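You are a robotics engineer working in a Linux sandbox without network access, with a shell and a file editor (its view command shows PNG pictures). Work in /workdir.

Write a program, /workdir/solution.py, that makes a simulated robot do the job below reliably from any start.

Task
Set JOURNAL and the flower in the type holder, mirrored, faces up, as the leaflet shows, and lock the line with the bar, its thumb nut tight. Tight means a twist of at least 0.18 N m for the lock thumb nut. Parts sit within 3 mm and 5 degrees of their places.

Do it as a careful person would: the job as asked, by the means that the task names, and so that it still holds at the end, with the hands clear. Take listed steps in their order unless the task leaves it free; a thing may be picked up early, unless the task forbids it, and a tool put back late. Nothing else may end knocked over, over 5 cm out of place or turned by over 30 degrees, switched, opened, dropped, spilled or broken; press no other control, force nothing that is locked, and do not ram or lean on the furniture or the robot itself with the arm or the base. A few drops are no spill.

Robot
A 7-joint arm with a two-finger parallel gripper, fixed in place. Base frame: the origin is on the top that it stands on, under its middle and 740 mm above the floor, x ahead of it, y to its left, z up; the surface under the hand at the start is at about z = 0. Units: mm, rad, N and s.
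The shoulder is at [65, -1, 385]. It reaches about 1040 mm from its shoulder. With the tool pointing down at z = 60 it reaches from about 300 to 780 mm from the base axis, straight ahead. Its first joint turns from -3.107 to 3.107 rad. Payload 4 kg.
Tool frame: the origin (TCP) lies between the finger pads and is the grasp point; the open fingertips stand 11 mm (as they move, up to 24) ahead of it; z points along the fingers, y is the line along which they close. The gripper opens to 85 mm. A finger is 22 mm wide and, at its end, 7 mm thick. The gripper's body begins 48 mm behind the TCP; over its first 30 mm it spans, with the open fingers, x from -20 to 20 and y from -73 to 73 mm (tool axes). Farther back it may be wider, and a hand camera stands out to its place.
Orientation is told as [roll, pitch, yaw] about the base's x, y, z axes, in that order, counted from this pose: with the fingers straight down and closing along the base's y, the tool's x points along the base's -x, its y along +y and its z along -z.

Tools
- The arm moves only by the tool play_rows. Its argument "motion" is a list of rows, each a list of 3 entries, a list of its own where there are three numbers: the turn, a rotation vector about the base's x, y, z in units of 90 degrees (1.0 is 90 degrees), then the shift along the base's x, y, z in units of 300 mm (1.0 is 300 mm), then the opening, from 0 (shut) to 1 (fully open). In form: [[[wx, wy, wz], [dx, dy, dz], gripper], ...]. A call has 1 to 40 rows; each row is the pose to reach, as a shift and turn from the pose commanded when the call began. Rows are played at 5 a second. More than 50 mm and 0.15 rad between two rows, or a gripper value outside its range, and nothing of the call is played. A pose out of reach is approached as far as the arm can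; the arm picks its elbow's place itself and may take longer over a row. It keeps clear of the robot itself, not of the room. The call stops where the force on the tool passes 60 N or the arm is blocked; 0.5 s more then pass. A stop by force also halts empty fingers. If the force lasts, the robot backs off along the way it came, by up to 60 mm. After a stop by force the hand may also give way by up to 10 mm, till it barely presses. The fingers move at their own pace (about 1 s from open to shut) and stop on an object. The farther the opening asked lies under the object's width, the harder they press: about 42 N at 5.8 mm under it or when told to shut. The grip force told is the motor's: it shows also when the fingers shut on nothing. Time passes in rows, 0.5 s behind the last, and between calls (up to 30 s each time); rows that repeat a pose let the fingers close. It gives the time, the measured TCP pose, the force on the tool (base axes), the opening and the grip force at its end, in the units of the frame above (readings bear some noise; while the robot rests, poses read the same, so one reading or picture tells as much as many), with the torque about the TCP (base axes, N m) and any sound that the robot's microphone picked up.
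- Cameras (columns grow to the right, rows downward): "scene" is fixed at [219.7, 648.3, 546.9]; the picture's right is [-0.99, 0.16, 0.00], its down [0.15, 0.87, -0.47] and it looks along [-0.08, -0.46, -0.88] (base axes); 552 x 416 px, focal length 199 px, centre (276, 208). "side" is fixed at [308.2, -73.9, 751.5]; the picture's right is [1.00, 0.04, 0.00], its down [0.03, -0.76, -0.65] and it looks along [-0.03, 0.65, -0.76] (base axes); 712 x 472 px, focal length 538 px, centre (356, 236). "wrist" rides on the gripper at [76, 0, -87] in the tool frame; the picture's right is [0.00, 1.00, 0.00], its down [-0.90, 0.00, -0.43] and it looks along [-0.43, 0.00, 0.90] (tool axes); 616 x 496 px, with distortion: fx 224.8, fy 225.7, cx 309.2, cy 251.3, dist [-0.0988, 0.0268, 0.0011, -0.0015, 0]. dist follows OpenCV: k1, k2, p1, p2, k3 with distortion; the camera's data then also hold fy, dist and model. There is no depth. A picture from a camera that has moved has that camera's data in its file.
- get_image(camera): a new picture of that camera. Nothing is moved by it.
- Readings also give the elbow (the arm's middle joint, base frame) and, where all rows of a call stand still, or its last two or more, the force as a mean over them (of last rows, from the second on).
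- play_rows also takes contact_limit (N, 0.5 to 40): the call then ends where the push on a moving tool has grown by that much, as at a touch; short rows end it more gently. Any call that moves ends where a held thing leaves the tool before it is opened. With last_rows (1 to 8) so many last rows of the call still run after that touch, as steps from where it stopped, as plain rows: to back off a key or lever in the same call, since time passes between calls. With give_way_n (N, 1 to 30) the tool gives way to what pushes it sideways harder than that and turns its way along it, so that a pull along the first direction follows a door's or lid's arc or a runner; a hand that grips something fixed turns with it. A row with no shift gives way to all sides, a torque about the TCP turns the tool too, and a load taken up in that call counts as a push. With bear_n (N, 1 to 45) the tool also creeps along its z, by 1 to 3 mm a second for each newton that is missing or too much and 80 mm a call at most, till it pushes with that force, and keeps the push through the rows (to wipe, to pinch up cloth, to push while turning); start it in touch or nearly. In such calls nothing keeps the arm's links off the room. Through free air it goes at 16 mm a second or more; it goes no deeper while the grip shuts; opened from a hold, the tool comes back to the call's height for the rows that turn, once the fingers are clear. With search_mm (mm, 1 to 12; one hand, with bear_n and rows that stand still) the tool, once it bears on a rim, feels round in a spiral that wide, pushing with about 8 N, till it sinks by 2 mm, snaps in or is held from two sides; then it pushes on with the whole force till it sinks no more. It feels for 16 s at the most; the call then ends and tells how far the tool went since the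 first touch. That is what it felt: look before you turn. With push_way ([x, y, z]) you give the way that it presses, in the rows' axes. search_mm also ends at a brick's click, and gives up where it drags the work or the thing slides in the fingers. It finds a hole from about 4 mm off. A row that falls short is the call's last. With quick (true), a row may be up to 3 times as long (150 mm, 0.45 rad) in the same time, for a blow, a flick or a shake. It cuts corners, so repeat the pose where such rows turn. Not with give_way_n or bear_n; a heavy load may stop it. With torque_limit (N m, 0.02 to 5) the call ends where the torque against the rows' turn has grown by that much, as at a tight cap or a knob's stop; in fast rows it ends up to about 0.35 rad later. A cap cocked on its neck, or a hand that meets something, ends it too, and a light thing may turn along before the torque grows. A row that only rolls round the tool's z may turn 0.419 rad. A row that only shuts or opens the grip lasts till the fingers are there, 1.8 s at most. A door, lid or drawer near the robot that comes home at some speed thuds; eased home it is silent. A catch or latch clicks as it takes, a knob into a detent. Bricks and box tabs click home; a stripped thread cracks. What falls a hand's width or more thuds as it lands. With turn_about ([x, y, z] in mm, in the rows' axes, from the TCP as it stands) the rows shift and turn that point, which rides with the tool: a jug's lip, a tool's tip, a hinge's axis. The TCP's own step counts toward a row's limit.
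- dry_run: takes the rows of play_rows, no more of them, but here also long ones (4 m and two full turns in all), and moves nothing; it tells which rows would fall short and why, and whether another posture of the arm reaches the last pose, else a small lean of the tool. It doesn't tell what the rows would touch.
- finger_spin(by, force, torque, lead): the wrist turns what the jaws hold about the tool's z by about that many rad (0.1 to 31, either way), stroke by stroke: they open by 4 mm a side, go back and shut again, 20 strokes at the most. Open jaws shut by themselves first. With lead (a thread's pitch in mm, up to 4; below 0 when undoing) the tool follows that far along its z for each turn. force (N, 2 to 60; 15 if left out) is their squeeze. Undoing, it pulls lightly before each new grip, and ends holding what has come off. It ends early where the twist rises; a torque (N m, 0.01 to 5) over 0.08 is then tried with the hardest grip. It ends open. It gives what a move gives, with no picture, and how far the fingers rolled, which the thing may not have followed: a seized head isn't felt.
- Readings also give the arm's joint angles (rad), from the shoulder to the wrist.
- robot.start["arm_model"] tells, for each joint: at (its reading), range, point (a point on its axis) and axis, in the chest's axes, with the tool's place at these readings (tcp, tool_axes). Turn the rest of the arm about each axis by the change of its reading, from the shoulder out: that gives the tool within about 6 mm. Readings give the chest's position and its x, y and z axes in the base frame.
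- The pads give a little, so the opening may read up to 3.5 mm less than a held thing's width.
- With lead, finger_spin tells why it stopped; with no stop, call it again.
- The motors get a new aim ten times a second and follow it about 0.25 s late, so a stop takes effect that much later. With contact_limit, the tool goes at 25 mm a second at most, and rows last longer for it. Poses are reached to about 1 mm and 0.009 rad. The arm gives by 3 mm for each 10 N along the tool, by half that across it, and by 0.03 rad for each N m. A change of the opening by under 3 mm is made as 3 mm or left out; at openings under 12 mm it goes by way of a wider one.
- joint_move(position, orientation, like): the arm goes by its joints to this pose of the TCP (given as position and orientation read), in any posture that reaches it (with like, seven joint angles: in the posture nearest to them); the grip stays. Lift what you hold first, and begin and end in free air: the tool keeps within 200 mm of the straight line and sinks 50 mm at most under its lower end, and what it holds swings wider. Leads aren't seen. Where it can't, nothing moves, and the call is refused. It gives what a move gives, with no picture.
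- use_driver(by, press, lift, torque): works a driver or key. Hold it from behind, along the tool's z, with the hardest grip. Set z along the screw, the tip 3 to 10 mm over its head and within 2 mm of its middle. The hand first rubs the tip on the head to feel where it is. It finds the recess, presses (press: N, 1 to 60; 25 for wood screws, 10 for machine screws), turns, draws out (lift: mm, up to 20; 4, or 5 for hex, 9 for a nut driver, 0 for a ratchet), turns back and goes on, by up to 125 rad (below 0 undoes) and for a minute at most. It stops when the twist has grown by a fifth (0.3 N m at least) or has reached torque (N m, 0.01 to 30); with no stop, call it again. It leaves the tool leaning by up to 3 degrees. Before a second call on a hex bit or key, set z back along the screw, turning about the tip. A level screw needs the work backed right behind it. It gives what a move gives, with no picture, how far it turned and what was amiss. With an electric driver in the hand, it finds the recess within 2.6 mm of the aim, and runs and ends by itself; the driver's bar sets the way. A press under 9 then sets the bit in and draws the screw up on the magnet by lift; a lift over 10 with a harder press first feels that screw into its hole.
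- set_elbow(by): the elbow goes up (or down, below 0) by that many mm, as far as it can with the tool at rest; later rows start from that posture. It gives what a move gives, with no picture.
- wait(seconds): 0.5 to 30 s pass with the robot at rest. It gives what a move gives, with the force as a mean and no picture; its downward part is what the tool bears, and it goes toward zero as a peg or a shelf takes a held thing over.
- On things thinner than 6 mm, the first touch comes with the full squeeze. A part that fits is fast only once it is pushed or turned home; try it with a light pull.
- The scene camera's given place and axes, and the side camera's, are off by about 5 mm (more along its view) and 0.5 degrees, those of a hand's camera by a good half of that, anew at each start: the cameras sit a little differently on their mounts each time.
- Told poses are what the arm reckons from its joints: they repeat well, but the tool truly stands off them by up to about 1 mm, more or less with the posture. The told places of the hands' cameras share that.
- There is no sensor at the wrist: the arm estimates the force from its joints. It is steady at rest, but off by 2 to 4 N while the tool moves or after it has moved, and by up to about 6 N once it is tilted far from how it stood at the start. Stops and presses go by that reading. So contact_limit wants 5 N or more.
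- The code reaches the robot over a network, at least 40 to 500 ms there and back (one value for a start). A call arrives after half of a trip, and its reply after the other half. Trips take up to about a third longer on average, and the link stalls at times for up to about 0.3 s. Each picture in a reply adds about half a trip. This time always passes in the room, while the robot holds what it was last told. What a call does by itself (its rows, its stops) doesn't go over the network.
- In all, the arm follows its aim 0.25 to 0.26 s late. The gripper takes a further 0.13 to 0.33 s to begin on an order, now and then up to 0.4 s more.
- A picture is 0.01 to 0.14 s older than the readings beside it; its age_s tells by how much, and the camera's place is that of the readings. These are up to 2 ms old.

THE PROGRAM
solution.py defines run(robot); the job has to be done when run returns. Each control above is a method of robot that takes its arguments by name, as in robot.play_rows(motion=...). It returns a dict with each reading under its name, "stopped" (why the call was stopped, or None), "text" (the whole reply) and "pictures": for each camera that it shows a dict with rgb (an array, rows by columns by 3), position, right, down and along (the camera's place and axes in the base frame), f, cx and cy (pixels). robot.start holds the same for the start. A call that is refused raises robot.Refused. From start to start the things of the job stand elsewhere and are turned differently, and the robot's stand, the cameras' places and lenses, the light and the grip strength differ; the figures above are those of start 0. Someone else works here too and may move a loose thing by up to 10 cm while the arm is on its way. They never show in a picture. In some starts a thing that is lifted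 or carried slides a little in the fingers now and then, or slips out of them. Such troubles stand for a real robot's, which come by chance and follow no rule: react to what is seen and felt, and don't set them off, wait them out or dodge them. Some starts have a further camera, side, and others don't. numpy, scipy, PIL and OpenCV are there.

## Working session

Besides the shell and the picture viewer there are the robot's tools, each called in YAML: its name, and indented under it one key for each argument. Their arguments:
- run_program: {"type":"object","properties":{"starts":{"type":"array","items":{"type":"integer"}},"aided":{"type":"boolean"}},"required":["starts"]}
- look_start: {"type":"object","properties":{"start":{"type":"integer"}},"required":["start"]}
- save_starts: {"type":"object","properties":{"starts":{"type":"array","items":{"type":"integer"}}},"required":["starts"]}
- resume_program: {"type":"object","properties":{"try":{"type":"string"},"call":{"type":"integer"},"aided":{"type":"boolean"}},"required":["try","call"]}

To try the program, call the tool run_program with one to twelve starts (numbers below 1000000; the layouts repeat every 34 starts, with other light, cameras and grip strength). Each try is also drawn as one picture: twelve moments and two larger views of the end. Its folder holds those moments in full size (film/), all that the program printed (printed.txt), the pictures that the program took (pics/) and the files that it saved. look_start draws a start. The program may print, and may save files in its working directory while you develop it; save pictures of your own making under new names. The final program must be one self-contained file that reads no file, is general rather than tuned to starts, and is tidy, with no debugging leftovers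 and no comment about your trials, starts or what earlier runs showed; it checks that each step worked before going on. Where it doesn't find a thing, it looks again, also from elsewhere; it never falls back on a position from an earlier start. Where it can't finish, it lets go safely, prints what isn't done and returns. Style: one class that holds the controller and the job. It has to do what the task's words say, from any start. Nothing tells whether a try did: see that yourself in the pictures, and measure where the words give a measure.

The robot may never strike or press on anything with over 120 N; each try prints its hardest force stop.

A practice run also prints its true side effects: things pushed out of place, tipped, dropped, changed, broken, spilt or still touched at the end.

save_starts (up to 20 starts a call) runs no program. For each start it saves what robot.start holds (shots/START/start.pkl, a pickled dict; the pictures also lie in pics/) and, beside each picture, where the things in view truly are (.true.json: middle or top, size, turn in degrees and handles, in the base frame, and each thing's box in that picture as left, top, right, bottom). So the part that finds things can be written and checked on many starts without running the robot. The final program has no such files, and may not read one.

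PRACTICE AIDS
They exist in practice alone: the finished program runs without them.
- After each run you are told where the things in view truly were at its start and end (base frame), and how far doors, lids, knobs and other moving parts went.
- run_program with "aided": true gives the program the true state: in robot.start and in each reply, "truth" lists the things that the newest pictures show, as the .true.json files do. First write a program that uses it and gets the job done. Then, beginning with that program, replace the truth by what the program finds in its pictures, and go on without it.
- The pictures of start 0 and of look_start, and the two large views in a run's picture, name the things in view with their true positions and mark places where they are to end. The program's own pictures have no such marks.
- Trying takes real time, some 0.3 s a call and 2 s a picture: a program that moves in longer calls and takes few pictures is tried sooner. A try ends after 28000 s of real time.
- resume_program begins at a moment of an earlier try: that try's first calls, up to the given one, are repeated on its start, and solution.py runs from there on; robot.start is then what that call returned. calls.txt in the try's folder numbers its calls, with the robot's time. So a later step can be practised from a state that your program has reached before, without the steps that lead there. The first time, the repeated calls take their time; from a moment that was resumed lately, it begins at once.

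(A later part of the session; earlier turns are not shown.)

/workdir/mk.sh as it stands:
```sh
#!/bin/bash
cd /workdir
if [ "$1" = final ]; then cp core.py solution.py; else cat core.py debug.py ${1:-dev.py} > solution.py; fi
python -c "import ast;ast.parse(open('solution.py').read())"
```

```bash
cd /workdir && sed -n 850,1270p core.py
```

```text
                self.note_types(view, near, 150)
            for found in self.suspects(view, names[:2], near):
                wanted = name not in self.places or kind == "type" and any(n not in self.places for n in TYPES)
                if wanted and not close_to(found.spot, self.dismissed):
                    if not self.inspect(names, found.spot):
                        self.dismissed.append(found.spot)
                    if self.fallen():
                        return
                if found.name == name and name not in self.places and found.score > 0.8 and not close_to(found.spot, self.doubted):
                    self.note(name, found.pose)
            if name in self.places and (count > 0 or lost is None or all(n in self.places for n in self.homes)):
                return
        raise Failure(f"the {name} was not found")

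    def fallen(self):
        return next((name for name in self.places if name in FALLEN), None)

    def sight(self, name):
        """Measures a part that should lie just below the hand; tells whether it does."""
        view, near = self.look(between_fingers=True), self.places[name]
        shape = (FACES if name in TYPES and self.in_channel(near) else SHAPES)[name]
        found = match(view, shape, near, 14, 0.7, [0] if name == "nut" else degrees(-24, 24, 8))[0]
        ways = [found.pose @ upright((0, 0, 0), turn) for turn in ((0, np.pi) if name == "bar" else (0,))]
        found = max((refine([view], shape, way, (3, 3, 0, 0, 0, 0.3 * (name != "nut"))) for way in ways), key=lambda f: f.score)
        if name in TYPES:
            found.score = max(found.score, refine([view], FACES[name], found.pose, (1, 1, 0, 0, 0, 0.1)).score - 0.1)
        if found.score < 0.72:
            return False
        self.note(name, found.pose)
        return True

    def check_line(self):
        """Looks over the types that are set; those that seem out of place will be looked at closely."""
        self.line_checked = True
        if "bar" in self.done or not self.done & set(LINE):
            return
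        self.travel(self.over(apply(self.holder, (35, 0, FLOOR)), 110, self.work_yaw, 45))
        view = self.look()
        for name in self.done & set(LINE):
            found = refine([view], FACES[name], self.places[name], (3, 3, 0, 0, 0, 0.2))
            self.note(name, found.pose)
            if found.score < 0.65 or not self.seated(name, 1.7):
                self.done.discard(name)

    # ------------------------------------------------------------ planning

    def obstacles(self, but):
        """Boxes (frame of the foot, size) round all that is known to stand on the table."""
        boxes = [ROBOT_PLATE] + [(self.holder @ shift(x, y), size) for x, y, size in HOLDER_BOXES]
        boxes += [(self.case @ shift(x, y), size) for x, y, size in CASE_BOXES if self.case is not None]
        return boxes + [(place, SHAPES[name].size) for name, place in self.places.items() if name != but]

    @staticmethod
    def cells(points):
        return np.round((np.clip(points[:, :2], -MAP_REACH, MAP_REACH) + MAP_REACH) / MAP_STEP).astype(np.int32)

    def height_map(self, boxes, margin):
        heights = np.zeros(self.bare.shape, np.float32)
        for top, corners in sorted(((frame[2, 3] + size[2], apply(frame, block(*size, margin))) for frame, size in boxes), key=lambda b: b[0]):
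            cv2.fillConvexPoly(heights, cv2.convexHull(self.cells(corners)), float(top))
        return heights

    def unknown_heights(self):
        """A map of how high the things may be that are neither bare table nor known: they are taken to rise steeply."""
        unknown = binary_opening(self.seen & ~self.bare & (self.height_map(self.obstacles(None), 20) == 0), np.ones((5, 5)))
        return np.minimum(2 * MAP_STEP * (distance_transform_edt(unknown) - distance_transform_edt(~unknown) + 2), 280)

    def headroom(self, but, highest, berth=0):
        """A function that tells by how much a pose has to be raised to keep some points of the tool clear of other things.

        The berth is kept from what stands behind the holder: the leaflet leans out over the table.
        """
        unknown = self.unknown_heights()
        behind = self.height_map([(self.holder @ shift(0, 400), (1200, 600, 1))], 0) > 0
        unknown = np.maximum(unknown, maximum_filter(unknown * behind, 2 * berth // MAP_STEP + 1))
        heights = np.maximum(self.height_map(self.obstacles(but), CLEARANCE), np.minimum(unknown, highest))

        def needed(tool, load):
            points = apply(tool, load)
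            column, row = self.cells(points).T
            return (heights[row, column] - points[:, 2]).max() + CLEARANCE

        return needed

    def crowding(self, name):
        """A function that rates how near the hand, at a pose and some openings, comes to things other than the named part.

        The elbow swings out where the hand leans, so the wrist then has to keep away from the wall behind the holder.
        """
        boxes, heights = [(inv(frame), np.multiply(size, (0.5, 0.5, 1))) for frame, size in self.obstacles(name)], self.unknown_heights()

        def rate(tool, *openings):
            points = apply(tool, np.vstack([hand_points(opening) for opening in openings]))
            gaps = np.array([np.linalg.norm(np.maximum(abs(apply(frame, points)) - half, 0), axis=1).min() for frame, half in boxes])
            column, row = self.cells(points).T
            behind = apply(inv(self.holder) @ tool, (0, 0, -WRIST_BEHIND_TCP))[1] + 150 * np.hypot(*tool[:2, 2])
            known = (0.04 * np.maximum(6 - gaps, 0) ** 2 + 5 * (gaps < 0.3)).sum()
            return known + 0.04 * max(0, (heights[row, column] - points[:, 2]).max()) + 0.02 * max(0, behind - 200)

        return rate

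    def rank(self, name, place, options, crowding):
        """The cost and the grasp for each option that is within reach with the part at that place, the easiest first."""
        ranked = []
        for grasp in options:
            tool = place @ grasp.tool
            at_seat = 0 if name == "nut" or name in FALLEN else strain(self.seat(name) @ grasp.tool)
            grasp.fits = grasp.fits and at_seat < 2
            cost = grasp.cost + strain(tool) + strain(tool @ HOVER) + (at_seat if grasp.fits else 1.5)
            if cost < 10:
                cost += sum(np.linalg.norm(turn_of(tool @ inv(other))) < 0.2 and distance(tool, other) < 20 for other in self.failed)
                ranked.append((cost + crowding(tool, grasp.span, grasp.opening), grasp))
        return sorted(ranked, key=lambda option: option[0])

    def plan(self, name):
        """The easiest grasp that the arm can reach."""
        place = self.places[name]
        options = [grasp for _, grasp in self.rank(name, place, grasps(name), self.crowding(name))]
        if not options:
            raise Failure("a part lies out of reach")
        return next((g for g in options[:40] if self.reachable(place @ g.tool @ HOVER, place @ g.tool)), options[0])

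    def free_spot(self, tipped=None):
        """A pose on bare table near the held part, in which it is tipped over, or from which it can be taken in a fitting way."""
        name, now, crowding = self.part, self.tool @ self.held, self.crowding(self.part)
        room = MAP_STEP * distance_transform_edt(self.bare & (self.height_map(self.obstacles(name), 10) == 0))
        y, x = np.indices(room.shape) * MAP_STEP - MAP_REACH
        cost = np.hypot(x - now[0, 3], y - now[1, 3]) + 8 * np.maximum(90 - room, 0) + 10 * np.maximum(abs(np.hypot(x - SHOULDER[0], y) - 450) - 80, 0)
        fitting, options = [g for g in grasps(name) if g.fits and g.cost == 0], []
        for turn in degrees(0, 345, 15):
            spot = upright((x.flat[cost.argmin()], y.flat[cost.argmin()], 0), turn)
            if tipped is not None:
                options.append((0, spot @ tipped, []))
            else:
                options += [(later, spot, [spot @ way.tool]) for later, way in self.rank(name, spot, fitting, crowding)[:1]]
        options.sort(key=lambda option: option[0] + strain(self.put(option[1])) + crowding(self.put(option[1]), self.span + 10))
        if not options:
            raise Blocked
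        return next((spot for _, spot, later in options if self.reachable(self.put(spot), *later)), options[0][1])

    # ------------------------------------------------------------ handling

    def pick(self, name, grasp):
        """Takes the part below the hand; tells whether it is held."""
        tool = self.places[name] @ grasp.tool
        if not self.feel(tool @ shift(z=-40), 20) and (not self.feel(tool, 5) or distance(self.tool, tool) < 3):
            self.set_grip(0)
            width = self.reading["opening"]
            as_seen = -3.5 < width - grasp.span < (4 if name in FALLEN else 1.5) and not grasp.rough
            if name == "O" and self.toppled and width < 16.5 and grasp.span == 17:
                self.places[name], grasp.fits = self.places[name] @ upright((0, 0, 0), np.pi / 2), False
            if as_seen or (grasp.rough or name in FALLEN) and 8 < width < 28:
                grasp.fits &= as_seen
                self.held, self.span, self.part = inv(self.tool) @ self.places[name], width, name
                return True
            self.set_grip(grasp.opening)
        self.move(self.tool @ shift(z=-70))
        return False

    def put(self, place):
        """The pose of the tool that brings the held part to a place."""
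        return place @ inv(self.held)

    def carry(self, place, above=None):
        """Takes the held part over a place, just clear of what stands on the way, then to that height above it."""
        needed, foot = self.headroom(self.part, 70), (self.tool @ self.held)[2, 3]
        load = np.vstack([hand_points(self.span), apply(self.held, block(*SHAPES[self.part].size))])
        height = max(needed(tool, load) + (tool @ self.held)[2, 3] for tool in [self.tool] + self.path([self.put(place)], 8))
        height = max(height, foot, self.places[self.part][2, 3] + CLEARANCE)
        goals = [raised(self.tool, height - foot), raised(self.put(place), height - place[2, 3])]
        if not self.go(*goals, *[raised(self.put(place), above)] if above else (), step=25):
            raise Blocked

    def carry_beside(self, place, divide=0):
        """Takes the held part, low over the table, to the holder's side near a place; to the far side if it lay beyond the divide."""
        side = np.sign((inv(self.holder) @ self.places[self.part])[1, 3] - divide)
        self.carry(shift(*62 * side * self.holder[:3, 1]) @ place)

    def gauge(self, level=None):
        """Measures how the part sits in the fingers; level is the height of its foot, where a touch has told that."""
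        view, shape, mark = self.look(between_fingers=True), IN_HAND[self.part], BAR_HOLE if self.part == "bar" else np.eye(4)
        near = view.tool @ self.held @ mark
        near[2, 3] = near[2, 3] if level is None else level
        found = refine([view], shape, match(view, shape, near, 8, 0.5, [0])[0].pose, (3, 1, 0, 0, 0, 0), 0.4)
        if found.score > 0.6:
            self.held[[0, 2], 3] = (inv(view.tool) @ found.pose @ inv(mark))[[0, 2], 3]

    def lower(self, place, beyond=3):
        """Lowers the held part at a place until it touches; gives how far above the place it stopped."""
        self.feel(raised(self.put(place), -beyond))
        height = (self.measured() @ self.held)[2, 3] - place[2, 3]
        self.move(raised(self.put(place), height + 0.2))
        return height

    def let_go(self):
        place, self.held = self.tool @ self.held, None
        self.places[self.part] = upright((*place[:2, 3], self.level(place)), yaw_of(place))
        self.set_grip(self.span + 10)
        self.move(self.tool @ shift(z=-25), raised(self.tool @ shift(z=-25), 50))

    def put_down(self, place):
        self.carry(place, 14)
        self.lower(place, 12)
        self.let_go()

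    def put_back(self):
        """Returns the held part to where it was taken, and gives the arm room for another try."""
        try:
            self.put_down(self.places[self.part])
        except Blocked:
            self.drop_off()
        self.unwind(0)

    def drop_off(self):
        """Sets the held part down on whatever lies below it."""
        now = self.tool @ self.held
        self.lower(raised(now, -now[2, 3]))
        self.let_go()
        self.lose(self.part)

    def set_type(self):
        """Stands the held type in the channel, coming from the side, and slides it up to the line as far as the fingers allow."""
        seat, off = self.seat(self.part), inv(self.holder) @ self.places[self.part]
        if not self.in_channel(self.places[self.part]) or abs(yaw_of(off)) > 0.2 or off[0, 3] < STUD or off[2, 3] > FLOOR + 3:
            self.carry_beside(seat @ shift(-20), 55)
            self.carry(seat @ shift(-20))
            for side in (0, 1.5, -1.5):
                self.move(raised(self.put(seat @ shift(-20, side)), 17))
                if self.lower(seat @ shift(-20, side)) < 7:
                    break
            else:
                return False
        self.gauge(seat[2, 3])
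        out = overhang(self.part, inv(self.held))
        self.feel(raised(self.put(seat @ shift(-(out + 0.7) * (out > 0.2 and self.part != LINE[0]))), 0.4), 3)
        self.let_go()
        return True

    def onto_stud(self, place, depth, enough):
        """Lowers the held part from the place where its hole meets the tip of the stud; gives how far it sank."""
        self.carry_beside(place)
        self.carry(place, 8)
        self.gauge()
        for attempt in range(3):
            self.move(raised(self.put(place), 5))
            sunk = -self.lower(place, depth)
            if sunk < enough and attempt > 0:
                self.play([self.tool] * 3, bear_n=8, search_mm=4)
                self.tool = self.measured()
                sunk = place[2, 3] - (self.tool @ self.held)[2, 3]
            if sunk > enough:
                break
            self.gauge(place[2, 3])
        return sunk

    def set_bar(self):
        if self.onto_stud(raised(self.seat("bar"), STUD_TOP - FLOOR), 23, 14) < 14:
            return False
        self.let_go()
        self.done.add("bar")
        return True

    def set_nut(self):
        """Screws the held nut down. Its thread takes the stud a few mm in; if it slides on further, it is upside down."""
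        self.held = self.held @ upright((0, 0, 0), yaw_of(self.tool) - yaw_of(self.tool @ self.held))
        sunk = self.onto_stud(upright(apply(self.holder, (STUD, 0, STUD_TOP)), yaw_of(self.round_nut())), 12, 2)
        if sunk > 9:
            self.part, self.places[NUT_OVERTURNED] = NUT_OVERTURNED, self.places.pop("nut")
        if not 2 < sunk <= 9:
            return False
        self.held, self.places["nut"] = None, self.seat("nut")
        for _ in range(5):
            why = self.spin(1, 19)
            if "shut on nothing" in why:
                self.move(raised(self.tool, 75))
                self.lose("nut")
                return True
            if "no room" in why:
                self.move(raised(self.tool, 75))
                self.unwind(0)
                self.travel(raised(self.round_nut(), 75))
            elif self.nut_is_down():
                if self.tighten():
                    self.done.add("nut")
                    return True
            elif why:
                self.move(self.round_nut(-1))
                self.spin(-1, 3)
            self.move(self.round_nut())
        raise Failure("the thumb nut does not go down tight")

    def round_nut(self, way=1):
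        """The pose of the fingers round the nut from which the wrist has room to turn it that way."""
        at = apply(self.holder, (STUD, 0, FLOOR + 38))
        return hand(at, bearing(at) + 1.3 * way)

    def spin(self, way, strokes, force=15):
        """Turns the nut between the fingers, a stroke at a time, until something stops it; tells what that was."""
        for _ in range(strokes):
            self.reading = self.robot.finger_spin(by=2.6 * way, force=force, torque=TIGHT, lead=1.25 * way)
            self.tool, why = self.measured(), self.reading["stopped"] or ""
            self.set_grip(38)
            self.move(self.round_nut(way))
            if why:
                break
        return why

    def tighten(self):
        """Turns the nut with the hardest grip until the fingers only slip on it; tells whether it then bears the twist."""
        for _ in range(8):
            self.move(self.round_nut())
            self.set_grip(0)
            self.move(self.round_nut(-1))
            self.set_grip(38)
        self.move(self.round_nut())
        return "rose to the torque" in self.spin(1, 3, force=60)

    def nut_is_down(self):
        """Feels with the shut fingers for the top of the nut."""
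        self.move(raised(self.round_nut(), 18))
        self.set_grip(0)
        self.feel(raised(self.round_nut(), 3))
        top = self.measured()[2, 3] - tip_reach(0) - self.seat("nut")[2, 3]
        self.move(raised(self.round_nut(), 18))
        self.set_grip(42)
        return top < SHAPES["nut"].size[2] + 2.5

    # ------------------------------------------------------------ the job

    def handle(self, name, grasp):
        """Takes the held part where it belongs, or puts it down so that it can be taken in a better way."""
        self.tries[name] += 1
        if name in FALLEN:
            place = self.free_spot(grasp.tipped if grasp.fits else None)
            self.put_down(place)
            self.toppled, self.laid = True, place
            self.lose(name)
            if name == NUT_OVERTURNED and grasp.fits:
                self.note(NUT_ON_RIM, upright((*apply(place, (0, 0, 6))[:2], 0), np.arctan2(-place[1, 2], -place[0, 2])))
        elif not grasp.fits:
            self.put_down(self.free_spot())
        elif name in SPARES:
            self.put_down(self.homes[name])
        elif not {"bar": self.set_bar, "nut": self.set_nut}.get(name, self.set_type)():
            self.line_checked = False
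            self.put_down(self.free_spot())

    def step(self, name):
        """Looks at a part from close up and, unless it is in its seat, handles it once."""
        expected, grasp = self.places[name], self.plan(name)
        if not self.travel(expected @ grasp.tool @ HOVER, grip=grasp.opening / 85):
            self.miss(name, expected @ grasp.tool)
        elif name not in FALLEN and not self.sight(name):
            self.lose(name)
            if name in TYPES and close_to(expected, self.doubted[-2:], 15):
                self.places[ASKEW] = expected
            self.doubted.append(expected)
        elif name in TYPES and self.seated(name):
            self.done.add(name)
            self.line_checked &= name != LINE[-1]
        elif distance(expected, self.places[name]) < 6 and abs(yaw_of(inv(expected) @ self.places[name])) < 0.2:
            if not self.pick(name, grasp):
                return self.miss(name, expected @ grasp.tool)
            self.failed.clear()
            try:
                try:
                    self.handle(name, grasp)
                except Blocked:
                    self.failed.append(expected @ grasp.tool)
                    self.put_back()
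            except Slip:
                self.places[self.part], self.held, self.line_checked = self.tool @ self.held, None, False
                self.lose(self.part)

    def miss(self, name, tool):
        """Keeps a failed grasp in mind; what is missed again and again is looked for anew."""
        self.failed.append(tool)
        if name in FALLEN and len(self.failed) % 5 == 0:
            self.dismissed.append(self.places[name])
        if name in FALLEN or len(self.failed) % 3 == 0:
            self.lose(name)

    def todo(self):
        return [name for name in list(SEATS) + [n for n in SPARES if n in self.homes] if name not in self.done]

    def work(self):
        self.locate_holder()
        for _ in range(150):
            self.unwind()
            if not self.line_checked:
                self.check_line()
            if not self.todo():
                break
            name = self.fallen() or self.todo()[0]
            if name in self.places and (self.lost is None or name in FALLEN):
                self.step(name)
            else:
                self.search(name)

    def run(self):
        try:
            self.work()
        except (Failure, self.robot.Refused) as failure:
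            print(f"Stopped: {failure}.")
            with suppress(Slip):
                if self.held is not None:
                    self.drop_off()
        if self.todo():
            print(f"Not in place: {', '.join(self.todo())}.")
        self.held = None
        self.go(self.over((*self.tool[:2, 3], 220), 0, yaw_of(self.tool), 0))


def run(robot):
    Typesetter(robot).run()
```

```bash
cd /workdir && cat debug.py && cat summ.py && cat dev_drops.py
```

```text
# ======== debug appendix
import pickle, builtins, time, inspect, traceback
np.set_printoptions(precision=2, suppress=True, linewidth=200)
def log(*a):
    with open("log.txt", "a") as f: builtins.print(*a, file=f)
def ps(T): return '(%.1f %.1f %.1f|%.1f t%.1f)' % (*T[:3, 3], np.degrees(yaw_of(T)), np.degrees(np.arccos(min(1, abs(T[2, 2])))))
TN = {n: 'letter %s type' % n.lower() for n in 'JOURNALDET'}; TN.update(flower='flower type', bar='lock bar', nut='lock thumb nut')
LIMIT = 900
class Spy:
    def __init__(s, r): s.r = r; s.start = r.start; s.Refused = r.Refused; s.n = 0; s.truth = {}; s.pic = 0; s.job = None
    def __getattr__(s, name):
        f = getattr(s.r, name)
        def g(**kw):
            assert s.n < LIMIT, 'limit'
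            r = f(**kw); s.n += 1
            who = '<'.join([x.function for x in inspect.stack(0)[1:8] if x.function not in ('move', 'play', 'go', 'fgo', 'work', 'look', 'run', '<module>', 'w', 'dlook', '<genexpr>', 'step', 'handle', 'view_from')][:2])
            for t in r.get('truth') or []: s.truth[t['name']] = t
            if name == 'get_image':
                s.pic += 1; s.raw = r; log(s.n, 'pic', s.pic, who)
            elif name == 'dry_run':
                if 'every row is in reach' not in r['text']: log(s.n, 'dry', r['text'][:200].replace('\n', ' '))
            else:
                ex = [l[:200] for l in r['text'].split('\n') if l.split(':')[0] not in ('time_s','position','orientation','wrist_force','torque','opening','gripper_force','joint angles','elbow','chest position','chest axes',"joints allow a turn about the tool's z of",'stops so far','mean force')]
                e = ''
                if name == 'play_rows': e = 'e' + str(np.round(np.array(r['position']) - s.job.tool[:3, 3] - 300 * np.array(kw['motion'][-1][1]), 1))
                log(s.n, '%.0fs' % r['time_s'], name if name != 'play_rows' else '', who, r['position'], e, 'F', r['wrist_force'], 'o', r['opening'], r['gripper_force'], 'j %.1f %.1f %.1f j7 %.1f' % (r['joint angles'][2], *r['joint angles'][4:]), 'el', np.round(r['elbow']), ex or '')
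            return r
        return g
_look = Typesetter.look
def dlook(self, *a, **k):
    v = _look(self, *a, **k); d = {k: x for k, x in vars(v).items() if k != 'tint'}; d['truth'] = self.robot.raw.get('truth')
    d.update(holder=self.holder, cmd=self.tool, held=None if self.held is None else self.held.copy(), places=dict(self.places), case=self.case, mount=self.mount, mount_error=self.mount_error, table=getattr(self, 'table', None), part=getattr(self, 'part', None), who=[x.function for x in inspect.stack(0)[1:3] if x.function != 'view_from'][0])
    pickle.dump(d, open('v%03d.pkl' % self.robot.pic, 'wb')); return v
Typesetter.look = dlook
_fit = fit_holder
def fit_holder(views, holder):
    r = _fit(views, holder); log('FIT', ps(r[0]), 'mount', r[1][:3, 3], turn_of(r[1]) * 1000, 'agree %.2f' % r[2]); return r
_refine = refine
LAST = []
def refine(*a, **k):
    r = _refine(*a, **k); LAST.append(round(float(r.score), 2)); return r
def truths(self): return {t['name']: t for t in self.robot.raw.get('truth') or []}
def tpose(t): return upright(np.array(t['centre'][:2] + [t['foot_top_z'][0]]), np.radians(t['yaw']))
def tru(self, name):
    T = truths(self)
    if name in FALLEN and T and name in self.places:
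        t = min((T[TN[n]] for n in TN if TN[n] in T), key=lambda t: distance(tpose(t), self.places[name]), default=None)
    else: t = T.get(TN.get(name))
    if not t: return ''
    return 'TRUE ' + (t['name'] if name in FALLEN else '') + ps(inv(self.holder) @ tpose(t)) + ' tilt %s' % t['tilt'] + (' top %s' % t['foot_top_z'][1] if t['tilt'] else '')
def gdev(s):
    t = truths(s).get(TN[s.part])
    return '' if not t else 'dev %s' % (inv(s.holder)[:3, :3] @ (s.measured() @ s.held - tpose(t))[:3, 3])
def wrapm(name, after, before=None):
    f = getattr(Typesetter, name)
    def w(self, *a, **k):
        LAST.clear()
        if before: before(self, *a)
        r = f(self, *a, **k); log('  ', name.upper(), *after(self, r, *a)); return r
    setattr(Typesetter, name, w)
def head(s, n):
    n = (s.todo() or ['-'])[0]
    if n != getattr(s, 'cur', None): s.cur = n; log('=====', n)
def hp(s, n): return ps(inv(s.holder) @ s.places[n]) if n in s.places else None
wrapm('sight', lambda s, r, n, *a: (n, r, LAST[:], hp(s, n), tru(s, n)))
wrapm('gauge', lambda s, r, *a: (s.part, LAST[:], ps(inv(s.holder) @ s.measured() @ s.held), 'held', s.held[:3, 3], tru(s, s.part), gdev(s)))
wrapm('plan', lambda s, r, n, *a: (n, ps(r.tool), 'fits' if r.fits else 'ROUGH' if r.rough else 'STAGE'), head)
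wrapm('search', lambda s, r, n: (n, hp(s, n), 'missing', [n for n in TN if n not in s.places], s.fallen()), head)
wrapm('look_for_case', lambda s, r: (s.case is not None and ps(inv(s.holder) @ s.case), LAST[:]))
wrapm('nut_is_down', lambda s, r: (r,))
wrapm('lower', lambda s, r, *a: ('%.1f' % r,))
wrapm('free_spot', lambda s, r, *a: (ps(inv(s.holder) @ r), ps(s.put(r))))
wrapm('suspects', lambda s, r, *a: ['%s %.2f' % (ps(inv(s.holder) @ p.spot), p.score) for p in r])
wrapm('inspect', lambda s, r, *a: (r, sorted(LAST)[::-1][:4], s.fallen(), s.fallen() and (hp(s, s.fallen()), tru(s, s.fallen()))))
wrapm('check_line', lambda s, r: (LAST[:], [n for n in LINE if n in s.done]))
_ftf = face_to_front
def face_to_front(views, shape, place, table, like):
    out = []
    for way in (place, place @ upright((0, 0, 0), np.pi)):
        end = way @ pose((shape.size[0] / 2, 0, shape.size[2] / 2), (0, np.pi / 2, 0)); view = max(views, key=lambda v: (inv(end) @ v.camera)[2, 3])
        out.append('%.0f: %.2f' % ((inv(end) @ view.camera)[2, 3], np.percentile((flatten(view, view.tint, end, (shape.size[2] / 2 - 2, shape.size[1] / 2 - 2), 0.5)[0] - table) @ (1, 0.5, 0), 35)))
    log('   ENDS', *out); return _ftf(views, shape, place, table, like)
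def run(robot):
    s = Spy(robot); s.job = Typesetter(s)
    try: s.job.run()
    except Exception: log(traceback.format_exc()); print('CRASH', traceback.format_exc()[-300:])
    log('END', s.job.todo(), 'cpu %.0f' % time.process_time())
import sys,glob,re
for d in sorted(glob.glob(f'/workdir/runs/{sys.argv[1]}*'),key=lambda d:int(d.split('start')[1].split('_')[0])):
    try: L=open(d+'/log.txt').read()
    except Exception: continue
    out=[]
    for blk in L.split('===== ')[1:]:
        n=blk.split('\n')[0]; s=n[:3]+':'
        for l in blk.split('\n'):
            if 'set_grip<pick' in l: s+='p' if float(re.search(r' o ([-\d.]+)',l)[1])>5 and 'o 3' not in l else 'x'
            if 'SEARCH' in l: s+='S'
            if 'INSPECT' in l: s+='i'
            if 'FREE_SPOT' in l: s+='g'
            if 'left the tool' in l or 'FAKE' in l: s+='!'
            if 'SIGHT' in l and 'False' in l: s+='?'
            if 'blocked' in l and ' dry ' not in l: s+='B'
            if 'out of reach' in l and ' dry ' not in l: s+='R'
            if 'feel<pick' in l and 'stopped' in l: s+='c'
            if 'finger_spin' in l: s+='T' if 'rose to' in l else 't'
            m=re.search(r'GAUGE.* dev \[ *([-\d.]+) +([-\d.]+) +([-\d.]+)',l)
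            if m and max(abs(float(m[1])),abs(float(m[3])))>1.6: s+='(%s,%s)'%(m[1],m[3])
            m=re.search(r'LOWER ([-\d.]+)',l)
            if m and (abs(float(m[1]))>1.8 or n=='nut'): s+='[%s]'%m[1]
        k=len(re.findall(' dry ',blk)); out.append(s+('d%d'%k if k else ''))
    print(d.split('/')[-1],' '.join(out),'|',L.strip().split('\n')[-1][:60], 'CRASH' if 'Traceback' in L else '')

# ======== fake drops
LIMIT = 1100
_go = Typesetter.go
def fgo(self, *goals, **o):
    if not hasattr(self, 'rng'): self.rng = np.random.default_rng(int(abs(self.robot.start['position'][0]) * 10) + SEED); self.dropped = Counter()
    r = self.rng
    if self.held is not None and self.part in DROPS and self.dropped[self.part] < TIMES:
        poses = self.path(goals, 4)
        ok = [k for k, p in enumerate(poses) if abs((inv(self.holder) @ p @ self.held)[1, 3]) < NEAR]
        if ok and r.random() < CHANCE and (NEAR > 100 or self.in_channel(goals[-1] @ self.held)):
            self.dropped[self.part] += 1
            k = int(r.choice(ok))
            self.move(*poses[k % 6:k + 1:6])
            c = (self.tool @ self.held)[:3, 3] + [0, 0, 10]
            turn = (self.tool @ self.held)[:3, :3] @ (r.normal(size=3) * [TILT, TILT, 0.1])
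            self.move(shift(*c) @ pose((0, 0, 4), turn) @ shift(*-c) @ self.tool)
            log('FAKE drop', self.part, ps(inv(self.holder) @ self.tool @ self.held))
            self.move(self.tool, grip=0.45); self.move(self.tool @ shift(z=-15))
            raise Slip
    return _go(self, *goals, **o)
Typesetter.go = fgo
_todo = Typesetter.todo
Typesetter.todo = lambda self: [n for n in _todo(self) if n in SPARES or n in ONLY]
```

```bash
cd /workdir && cp core.py core_v7.py && : > dev.py && ./mk.sh && wc -l solution.py
```

```text
1353 solution.py
```

run_program:
  starts: [154,155,156,157,158,159,160,161,162,163,164,165]
  aided: false

```text
start 154: the program ran to its end; ended at 785 s after 335 calls; force stops 0; side effects: none; picture: runs/038_start154/film.png
truly, at the start (base frame, mm): letter j type middle [723.0, 128.0, 17.0], turned -37.0 degrees; letter o type middle [657.0, 117.0, 17.0], turned -37.0 degrees; letter u type middle [592.0, 107.0, 17.0], turned -37.0 degrees; letter r type middle [694.0, 90.0, 17.0], turned -37.0 degrees; letter n type middle [620.0, 145.0, 17.0], turned -37.0 degrees; letter a type middle [613.0, 211.0, 17.0], turned -37.0 degrees; letter l type middle [584.0, 173.0, 17.0], turned -37.0 degrees; flower type middle [628.0, 79.0, 17.0], turned -37.0 degrees; lock bar middle [397.0, 364.0, 5.0], turned 42.0 degrees; lock thumb nut middle [186.0, 332.0, 6.0], turned 84.0 degrees; leaflet middle [411.0, 527.0, 133.0], turned -3.0 degrees; letter t type middle [555.0, 134.0, 17.0], turned -37.0 degrees; letter d type middle [649.0, 183.0, 17.0], turned -37.0 degrees; type case middle [639.0, 131.0, 6.0], turned -37.0 degrees
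truly, at the end (base frame, mm): letter j type middle [482.0, 206.0, 52.0], turned 0.0 degrees; letter o type middle [468.0, 206.0, 52.0], turned 1.0 degrees; letter u type middle [452.0, 206.0, 52.0], turned 0.0 degrees; letter r type middle [438.0, 206.0, 52.0], turned 0.0 degrees; letter n type middle [423.0, 206.0, 52.0], turned 0.0 degrees; letter a type middle [406.0, 206.0, 52.0], turned 0.0 degrees; letter l type middle [391.0, 206.0, 52.0], turned 0.0 degrees; flower type middle [375.0, 206.0, 52.0], turned 0.0 degrees; lock bar middle [335.0, 206.0, 44.0], turned 0.0 degrees; lock thumb nut middle [325.0, 206.0, 55.0], turned 47.0 degrees; letter t type middle [555.0, 134.0, 17.0], turned -37.0 degrees; leaflet middle [411.0, 527.0, 133.0], turned -3.0 degrees; letter d type middle [649.0, 183.0, 17.0], turned -37.0 degrees; type case middle [639.0, 131.0, 6.0], turned -37.0 degrees; letter e type middle [686.0, 156.0, 17.0], turned -37.0 degrees; foil proof board middle [40.0, 436.0, 2.0], turned 6.0 degrees

start 155: the program ran to its end; ended at 711 s after 320 calls; force stops 0; side effects: none; picture: runs/038_start155/film.png
truly, at the start (base frame, mm): letter j type middle [791.0, 242.0, 17.0], turned 12.0 degrees; letter o type middle [755.0, 186.0, 17.0], turned 12.0 degrees; letter u type middle [720.0, 130.0, 17.0], turned 12.0 degrees; letter r type middle [800.0, 195.0, 17.0], turned 12.0 degrees; letter n type middle [710.0, 177.0, 17.0], turned 12.0 degrees; letter a type middle [655.0, 215.0, 17.0], turned 12.0 degrees; letter l type middle [665.0, 168.0, 17.0], turned 12.0 degrees; flower type middle [765.0, 139.0, 17.0], turned 12.0 degrees; lock bar middle [220.0, 321.0, 5.0], turned 75.0 degrees; lock thumb nut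 middle [342.0, 74.0, 6.0], turned -50.0 degrees; letter t type middle [675.0, 121.0, 17.0], turned 12.0 degrees; type case middle [733.0, 181.0, 6.0], turned 12.0 degrees; letter d type middle [701.0, 224.0, 17.0], turned 12.0 degrees
truly, at the end (base frame, mm): letter j type middle [532.0, 256.0, 52.0], turned 0.0 degrees; letter o type middle [518.0, 256.0, 52.0], turned 0.0 degrees; letter u type middle [503.0, 256.0, 52.0], turned 0.0 degrees; letter r type middle [488.0, 256.0, 52.0], turned 0.0 degrees; letter n type middle [473.0, 256.0, 52.0], turned 0.0 degrees; letter a type middle [457.0, 256.0, 52.0], turned 0.0 degrees; letter l type middle [441.0, 256.0, 52.0], turned 0.0 degrees; flower type middle [425.0, 256.0, 52.0], turned 0.0 degrees; lock bar middle [385.0, 256.0, 44.0], turned 0.0 degrees; lock thumb nut middle [375.0, 256.0, 55.0], turned 76.0 degrees; leaflet middle [536.0, 543.0, 133.0], turned -16.0 degrees; letter d type middle [701.0, 224.0, 17.0], turned 12.0 degrees; letter t type middle [675.0, 121.0, 17.0], turned 12.0 degrees; letter e type middle [746.0, 233.0, 17.0], turned 12.0 degrees; type case middle [733.0, 181.0, 6.0], turned 12.0 degrees; foil proof board middle [90.0, 486.0, 2.0], turned 6.0 degrees

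start 156: the program ran to its end; ended at 721 s after 277 calls; force stops 0; side effects: none; picture: runs/038_start156/film.png
truly, at the start (base frame, mm): letter j type middle [788.0, 283.0, 17.0], turned -19.0 degrees; letter o type middle [729.0, 252.0, 17.0], turned -19.0 degrees; letter u type middle [670.0, 221.0, 17.0], turned -19.0 degrees; letter r type middle [773.0, 237.0, 17.0], turned -19.0 degrees; letter n type middle [686.0, 266.0, 17.0], turned -19.0 degrees; letter a type middle [657.0, 327.0, 17.0], turned -19.0 degrees; letter l type middle [642.0, 281.0, 17.0], turned -19.0 degrees; flower type middle [714.0, 206.0, 17.0], turned -19.0 degrees; lock bar middle [473.0, 329.0, 5.0], turned 59.0 degrees; lock thumb nut middle [391.0, 32.0, 6.0], turned 82.0 degrees; letter t type middle [627.0, 236.0, 17.0], turned -19.0 degrees
truly, at the end (base frame, mm): letter j type middle [532.0, 206.0, 52.0], turned 0.0 degrees; letter o type middle [518.0, 206.0, 52.0], turned 0.0 degrees; letter u type middle [502.0, 206.0, 52.0], turned 0.0 degrees; letter r type middle [487.0, 206.0, 52.0], turned 0.0 degrees; letter n type middle [473.0, 206.0, 52.0], turned 0.0 degrees; letter a type middle [456.0, 206.0, 52.0], turned 0.0 degrees; letter l type middle [441.0, 206.0, 52.0], turned 0.0 degrees; flower type middle [426.0, 206.0, 52.0], turned 0.0 degrees; lock bar middle [385.0, 206.0, 44.0], turned 0.0 degrees; lock thumb nut middle [375.0, 206.0, 55.0], turned 153.0 degrees; letter t type middle [627.0, 236.0, 17.0], turned -19.0 degrees; leaflet middle [426.0, 508.0, 133.0], turned -3.0 degrees; letter d type middle [701.0, 312.0, 17.0], turned -19.0 degrees; type case middle [707.0, 259.0, 6.0], turned -19.0 degrees; foil proof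 board middle [90.0, 436.0, 2.0], turned 6.0 degrees; letter e type middle [744.0, 297.0, 17.0], turned -19.0 degrees

start 157: the program ran to its end; ended at 710 s after 328 calls; force stops 0; side effects: none; picture: runs/038_start157/film.png
truly, at the start (base frame, mm): letter j type middle [731.0, 97.0, 17.0], turned 27.0 degrees; letter o type middle [711.0, 34.0, 17.0], turned 27.0 degrees; letter u type middle [692.0, -30.0, 17.0], turned 27.0 degrees; letter r type middle [752.0, 54.0, 17.0], turned 27.0 degrees; letter n type middle [670.0, 13.0, 17.0], turned 27.0 degrees; letter a type middle [607.0, 35.0, 17.0], turned 27.0 degrees; letter l type middle [629.0, -8.0, 17.0], turned 27.0 degrees; flower type middle [733.0, -9.0, 17.0], turned 27.0 degrees; lock bar middle [335.0, 73.0, 5.0], turned -53.0 degrees; lock thumb nut middle [244.0, 72.0, 6.0], turned 130.0 degrees; letter d type middle [648.0, 56.0, 17.0], turned 27.0 degrees; letter t type middle [651.0, -51.0, 17.0], turned 27.0 degrees; letter e type middle [689.0, 76.0, 17.0], turned 27.0 degrees; leaflet middle [529.0, 343.0, 133.0], turned -14.0 degrees; type case middle [691.0, 23.0, 6.0], turned 27.0 degrees
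truly, at the end (base frame, mm): letter j type middle [582.0, 157.0, 52.0], turned 0.0 degrees; letter o type middle [568.0, 156.0, 52.0], turned 0.0 degrees; letter u type middle [552.0, 156.0, 52.0], turned 0.0 degrees; letter r type middle [538.0, 156.0, 52.0], turned 0.0 degrees; letter n type middle [523.0, 157.0, 52.0], turned 0.0 degrees; letter a type middle [506.0, 157.0, 52.0], turned 0.0 degrees; letter l type middle [491.0, 156.0, 52.0], turned 0.0 degrees; flower type middle [475.0, 157.0, 52.0], turned 0.0 degrees; lock bar middle [434.0, 157.0, 44.0], turned 0.0 degrees; lock thumb nut middle [425.0, 156.0, 55.0], turned -174.0 degrees; leaflet middle [529.0, 343.0, 133.0], turned -14.0 degrees; letter d type middle [649.0, 56.0, 17.0], turned 27.0 degrees; letter e type middle [691.0, 78.0, 17.0], turned 30.0 degrees; type case middle [691.0, 23.0, 6.0], turned 27.0 degrees; letter t type middle [651.0, -51.0, 17.0], turned 27.0 degrees; foil proof board middle [140.0, 386.0, 2.0], turned 6.0 degrees

start 158: the simulator could not run this start; take another

start 159: the program ran to its end; ended at 798 s after 342 calls; force stops 0; side effects: none; picture: runs/038_start159/film.png
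truly, at the start (base frame, mm): letter j type middle [790.0, 237.0, 17.0], turned 13.0 degrees; letter o type middle [755.0, 179.0, 17.0], turned 13.0 degrees; letter u type middle [721.0, 122.0, 17.0], turned 13.0 degrees; letter r type middle [800.0, 190.0, 17.0], turned 13.0 degrees; letter n type middle [711.0, 169.0, 17.0], turned 13.0 degrees; letter a type middle [655.0, 206.0, 17.0], turned 13.0 degrees; letter l type middle [666.0, 159.0, 17.0], turned 13.0 degrees; flower type middle [766.0, 133.0, 17.0], turned 13.0 degrees; lock bar middle [332.0, 411.0, 5.0], turned -166.0 degrees; lock thumb nut middle [422.0, 111.0, 6.0], turned 139.0 degrees; letter t type middle [676.0, 112.0, 17.0], turned 13.0 degrees; type case middle [733.0, 174.0, 6.0], turned 13.0 degrees; letter d type middle [700.0, 216.0, 17.0], turned 13.0 degrees
truly, at the end (base frame, mm): letter j type middle [532.0, 257.0, 52.0], turned 0.0 degrees; letter o type middle [518.0, 256.0, 52.0], turned 0.0 degrees; letter u type middle [502.0, 256.0, 52.0], turned 0.0 degrees; letter r type middle [488.0, 256.0, 52.0], turned 0.0 degrees; letter n type middle [473.0, 257.0, 52.0], turned 0.0 degrees; letter a type middle [456.0, 257.0, 52.0], turned 0.0 degrees; letter l type middle [441.0, 256.0, 52.0], turned 0.0 degrees; flower type middle [425.0, 256.0, 52.0], turned 0.0 degrees; lock bar middle [384.0, 256.0, 44.0], turned 0.0 degrees; lock thumb nut middle [375.0, 256.0, 55.0], turned -101.0 degrees; leaflet middle [504.0, 593.0, 133.0], turned 3.0 degrees; letter d type middle [700.0, 216.0, 17.0], turned 13.0 degrees; letter t type middle [676.0, 112.0, 17.0], turned 13.0 degrees; letter e type middle [745.0, 226.0, 17.0], turned 13.0 degrees; foil proof board middle [90.0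, 486.0, 2.0], turned 6.0 degrees; type case middle [733.0, 174.0, 6.0], turned 13.0 degrees

start 160: the program ran to its end; ended at 760 s after 321 calls; force stops 0; side effects: none; picture: runs/038_start160/film.png
truly, at the start (base frame, mm): letter j type middle [708.0, 333.0, 17.0], turned -10.0 degrees; letter o type middle [655.0, 293.0, 17.0], turned -10.0 degrees; letter u type middle [601.0, 253.0, 17.0], turned -10.0 degrees; letter r type middle [700.0, 285.0, 17.0], turned -10.0 degrees; letter n type middle [609.0, 301.0, 17.0], turned -10.0 degrees; letter a type middle [572.0, 356.0, 17.0], turned -10.0 degrees; letter l type middle [564.0, 308.0, 17.0], turned -10.0 degrees; flower type middle [647.0, 246.0, 17.0], turned -10.0 degrees; lock bar middle [254.0, 152.0, 5.0], turned 39.0 degrees; lock thumb nut middle [235.0, 371.0, 6.0], turned -9.0 degrees; letter t type middle [556.0, 261.0, 17.0], turned -10.0 degrees; letter d type middle [617.0, 348.0, 17.0], turned -10.0 degrees; type case middle [632.0, 297.0, 6.0], turned -10.0 degrees; letter e type middle [663.0, 340.0, 17.0], turned -10.0 degrees; leaflet middle [425.0, 584.0, 133.0], turned 6.0 degrees
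truly, at the end (base frame, mm): letter j type middle [432.0, 256.0, 52.0], turned 0.0 degrees; letter o type middle [418.0, 256.0, 52.0], turned 0.0 degrees; letter u type middle [403.0, 256.0, 52.0], turned 0.0 degrees; letter r type middle [388.0, 256.0, 52.0], turned 0.0 degrees; letter n type middle [373.0, 256.0, 52.0], turned 0.0 degrees; letter a type middle [356.0, 256.0, 52.0], turned 0.0 degrees; letter l type middle [342.0, 256.0, 52.0], turned 0.0 degrees; flower type middle [326.0, 256.0, 52.0], turned 0.0 degrees; lock bar middle [285.0, 256.0, 44.0], turned 0.0 degrees; lock thumb nut middle [275.0, 256.0, 55.0], turned 27.0 degrees; letter t type middle [556.0, 261.0, 17.0], turned -10.0 degrees; leaflet middle [425.0, 584.0, 133.0], turned 6.0 degrees; letter d type middle [617.0, 348.0, 17.0], turned -10.0 degrees; type case middle [632.0, 297.0, 6.0], turned -10.0 degrees; foil proof board middle [-10.0, 486.0, 2.0], turned 6.0 degrees; letter e type middle [663.0, 340.0, 17.0], turned -10.0 degrees

start 161: the program ran to its end; ended at 886 s after 388 calls; force stops 0; side effects: none; picture: runs/038_start161/film.png
truly, at the start (base frame, mm): letter j type middle [798.0, 253.0, 17.0], turned 17.0 degrees; letter o type middle [768.0, 194.0, 17.0], turned 17.0 degrees; letter u type middle [739.0, 134.0, 17.0], turned 17.0 degrees; letter r type middle [812.0, 207.0, 17.0], turned 17.0 degrees; letter n type middle [724.0, 180.0, 17.0], turned 17.0 degrees; letter a type middle [666.0, 213.0, 17.0], turned 17.0 degrees; letter l type middle [680.0, 167.0, 17.0], turned 17.0 degrees; flower type middle [782.0, 148.0, 17.0], turned 17.0 degrees; lock bar middle [262.0, 247.0, 5.0], turned 163.0 degrees; lock thumb nut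 middle [241.0, 343.0, 6.0], turned -164.0 degrees; leaflet middle [502.0, 442.0, 133.0], turned -6.0 degrees; foil proof board middle [90.0, 436.0, 2.0], turned 6.0 degrees
truly, at the end (base frame, mm): letter j type middle [532.0, 206.0, 52.0], turned 0.0 degrees; letter o type middle [518.0, 206.0, 52.0], turned 0.0 degrees; letter u type middle [503.0, 206.0, 52.0], turned 0.0 degrees; letter r type middle [488.0, 206.0, 52.0], turned 0.0 degrees; letter n type middle [473.0, 206.0, 52.0], turned 0.0 degrees; letter a type middle [456.0, 206.0, 52.0], turned 0.0 degrees; letter l type middle [441.0, 206.0, 52.0], turned 0.0 degrees; flower type middle [426.0, 206.0, 52.0], turned 0.0 degrees; lock bar middle [385.0, 206.0, 44.0], turned 0.0 degrees; lock thumb nut middle [375.0, 206.0, 55.0], turned -136.0 degrees; leaflet middle [502.0, 442.0, 133.0], turned -6.0 degrees; letter t type middle [695.0, 121.0, 17.0], turned 17.0 degrees; letter d type middle [710.0, 226.0, 17.0], turned 17.0 degrees; foil proof board middle [90.0, 436.0, 2.0], turned 6.0 degrees; type case middle [746.0, 187.0, 6.0], turned 17.0 degrees; letter e type middle [754.0, 240.0, 17.0], turned 17.0 degrees

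start 162: the program ran to its end; ended at 691 s after 296 calls; force stops 0; side effects: none; picture: runs/038_start162/film.png
truly, at the start (base frame, mm): letter j type middle [813.0, 177.0, 17.0], turned 2.0 degrees; letter o type middle [768.0, 127.0, 17.0], turned 2.0 degrees; letter u type middle [724.0, 78.0, 17.0], turned 2.0 degrees; letter r type middle [814.0, 129.0, 17.0], turned 2.0 degrees; letter n type middle [722.0, 126.0, 17.0], turned 2.0 degrees; letter a type middle [675.0, 172.0, 17.0], turned 2.0 degrees; letter l type middle [676.0, 124.0, 17.0], turned 2.0 degrees; flower type middle [770.0, 79.0, 17.0], turned 2.0 degrees; lock bar middle [286.0, 291.0, 5.0], turned 178.0 degrees; lock thumb nut middle [411.0, 300.0, 6.0], turned -71.0 degrees; letter t type middle [678.0, 76.0, 17.0], turned 2.0 degrees
truly, at the end (base frame, mm): letter j type middle [532.0, 156.0, 52.0], turned 0.0 degrees; letter o type middle [518.0, 156.0, 52.0], turned 0.0 degrees; letter u type middle [503.0, 156.0, 52.0], turned 0.0 degrees; letter r type middle [488.0, 156.0, 52.0], turned 0.0 degrees; letter n type middle [473.0, 156.0, 52.0], turned 0.0 degrees; letter a type middle [456.0, 156.0, 52.0], turned 0.0 degrees; letter l type middle [441.0, 156.0, 52.0], turned 0.0 degrees; flower type middle [426.0, 156.0, 52.0], turned 0.0 degrees; lock bar middle [384.0, 156.0, 44.0], turned 0.0 degrees; lock thumb nut middle [375.0, 156.0, 55.0], turned -2.0 degrees; leaflet middle [554.0, 448.0, 133.0], turned 4.0 degrees; letter t type middle [678.0, 76.0, 17.0], turned 2.0 degrees; letter d type middle [721.0, 174.0, 17.0], turned 2.0 degrees; foil proof board middle [90.0, 386.0, 2.0], turned 6.0 degrees; type case middle [745.0, 127.0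, 6.0], turned 2.0 degrees; letter e type middle [767.0, 175.0, 17.0], turned 2.0 degrees

start 163: the program ran to its end; ended at 647 s after 277 calls; force stops 0; side effects: none; picture: runs/038_start163/film.png
truly, at the start (base frame, mm): letter j type middle [814.0, 39.0, 17.0], turned -34.0 degrees; letter o type middle [749.0, 25.0, 17.0], turned -34.0 degrees; letter u type middle [684.0, 11.0, 17.0], turned -34.0 degrees; letter r type middle [787.0, -1.0, 17.0], turned -34.0 degrees; letter n type middle [711.0, 51.0, 17.0], turned -34.0 degrees; letter a type middle [699.0, 116.0, 17.0], turned -34.0 degrees; letter l type middle [672.0, 76.0, 17.0], turned -34.0 degrees; flower type middle [722.0, -15.0, 17.0], turned -34.0 degrees; lock bar middle [366.0, 30.0, 5.0], turned 125.0 degrees; lock thumb nut middle [372.0, 287.0, 6.0], turned -65.0 degrees; letter t type middle [646.0, 36.0, 17.0], turned -34.0 degrees; type case middle [730.0, 38.0, 6.0], turned -34.0 degrees; letter d type middle [737.0, 90.0, 17.0], turned -34.0 degrees; letter e type middle [776.0, 65.0, 17.0], turned -34.0 degrees
truly, at the end (base frame, mm): letter j type middle [582.0, 156.0, 52.0], turned 0.0 degrees; letter o type middle [568.0, 156.0, 52.0], turned 0.0 degrees; letter u type middle [552.0, 156.0, 52.0], turned 0.0 degrees; letter r type middle [538.0, 156.0, 52.0], turned 0.0 degrees; letter n type middle [523.0, 156.0, 52.0], turned 0.0 degrees; letter a type middle [507.0, 157.0, 52.0], turned 0.0 degrees; letter l type middle [492.0, 157.0, 52.0], turned 0.0 degrees; flower type middle [476.0, 156.0, 52.0], turned 0.0 degrees; lock bar middle [435.0, 156.0, 44.0], turned 0.0 degrees; lock thumb nut middle [425.0, 156.0, 55.0], turned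 -40.0 degrees; letter t type middle [646.0, 36.0, 17.0], turned -34.0 degrees; leaflet middle [530.0, 452.0, 133.0], turned -5.0 degrees; letter d type middle [737.0, 90.0, 17.0], turned -34.0 degrees; type case middle [730.0, 38.0, 6.0], turned -34.0 degrees; letter e type middle [776.0, 65.0, 17.0], turned -34.0 degrees; foil proof board middle [140.0, 386.0, 2.0], turned 6.0 degrees

start 164: the program ran to its end; ended at 793 s after 342 calls; force stops 0; side effects: none; picture: runs/038_start164/film.png
truly, at the start (base frame, mm): letter j type middle [765.0, 368.0, 17.0], turned -1.0 degrees; letter o type middle [718.0, 321.0, 17.0], turned -1.0 degrees; letter u type middle [671.0, 274.0, 17.0], turned -1.0 degrees; letter r type middle [764.0, 320.0, 17.0], turned -1.0 degrees; letter n type middle [672.0, 322.0, 17.0], turned -1.0 degrees; letter a type middle [627.0, 370.0, 17.0], turned -1.0 degrees; letter l type middle [626.0, 322.0, 17.0], turned -1.0 degrees; flower type middle [717.0, 273.0, 17.0], turned -1.0 degrees; lock bar middle [446.0, 381.0, 5.0], turned -39.0 degrees; lock thumb nut middle [160.0, 99.0, 6.0], turned -90.0 degrees; letter t type middle [625.0, 275.0, 17.0], turned -1.0 degrees; type case middle [695.0, 321.0, 6.0], turned -1.0 degrees; letter d type middle [673.0, 370.0, 17.0], turned -1.0 degrees; letter e type middle [719.0, 369.0, 17.0], turned -1.0 degrees
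truly, at the end (base frame, mm): letter j type middle [532.0, 256.0, 52.0], turned 0.0 degrees; letter o type middle [518.0, 256.0, 52.0], turned 0.0 degrees; letter u type middle [503.0, 256.0, 52.0], turned 0.0 degrees; letter r type middle [488.0, 256.0, 52.0], turned 0.0 degrees; letter n type middle [473.0, 256.0, 52.0], turned -1.0 degrees; letter a type middle [456.0, 256.0, 52.0], turned -1.0 degrees; letter l type middle [441.0, 256.0, 52.0], turned 0.0 degrees; flower type middle [426.0, 256.0, 52.0], turned 0.0 degrees; lock bar middle [385.0, 256.0, 44.0], turned 0.0 degrees; lock thumb nut middle [375.0, 256.0, 55.0], turned -42.0 degrees; letter t type middle [625.0, 274.0, 17.0], turned -1.0 degrees; leaflet middle [433.0, 553.0, 133.0], turned -5.0 degrees; letter d type middle [673.0, 370.0, 17.0], turned -1.0 degrees; type case middle [695.0, 321.0, 6.0], turned -1.0 degrees; letter e type middle [719.0, 369.0, 17.0], turned -1.0 degrees; foil proof board middle [90.0, 486.0, 2.0], turned 6.0 degrees

start 165: the program ran to its end; ended at 760 s after 293 calls; force stops 0; side effects: none; picture: runs/038_start165/film.png
truly, at the start (base frame, mm): letter j type middle [744.0, 244.0, 17.0], turned 13.0 degrees; letter o type middle [711.0, 187.0, 17.0], turned 13.0 degrees; letter u type middle [677.0, 130.0, 17.0], turned 13.0 degrees; letter r type middle [755.0, 198.0, 17.0], turned 13.0 degrees; letter n type middle [666.0, 177.0, 17.0], turned 13.0 degrees; letter a type middle [610.0, 213.0, 17.0], turned 13.0 degrees; letter l type middle [621.0, 166.0, 17.0], turned 13.0 degrees; flower type middle [722.0, 141.0, 17.0], turned 13.0 degrees; lock bar middle [367.0, 307.0, 5.0], turned 161.0 degrees; lock thumb nut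 middle [447.0, 110.0, 6.0], turned 26.0 degrees
truly, at the end (base frame, mm): letter j type middle [482.0, 206.0, 52.0], turned 0.0 degrees; letter o type middle [468.0, 207.0, 52.0], turned 0.0 degrees; letter u type middle [453.0, 206.0, 52.0], turned 0.0 degrees; letter r type middle [438.0, 207.0, 52.0], turned 0.0 degrees; letter n type middle [423.0, 206.0, 52.0], turned 0.0 degrees; letter a type middle [406.0, 206.0, 52.0], turned 0.0 degrees; letter l type middle [391.0, 206.0, 52.0], turned 0.0 degrees; flower type middle [375.0, 207.0, 52.0], turned 0.0 degrees; lock bar middle [334.0, 206.0, 44.0], turned 0.0 degrees; lock thumb nut middle [325.0, 206.0, 55.0], turned 97.0 degrees; leaflet middle [349.0, 543.0, 133.0], turned 0.0 degrees; letter t type middle [632.0, 119.0, 17.0], turned 13.0 degrees; letter d type middle [655.0, 223.0, 17.0], turned 13.0 degrees; type case middle [688.0, 182.0, 6.0], turned 13.0 degrees; foil proof board middle [40.0, 436.0, 2.0], turned 6.0 degrees; letter e type middle [700.0, 234.0, 17.0], turned 13.0 degrees
```

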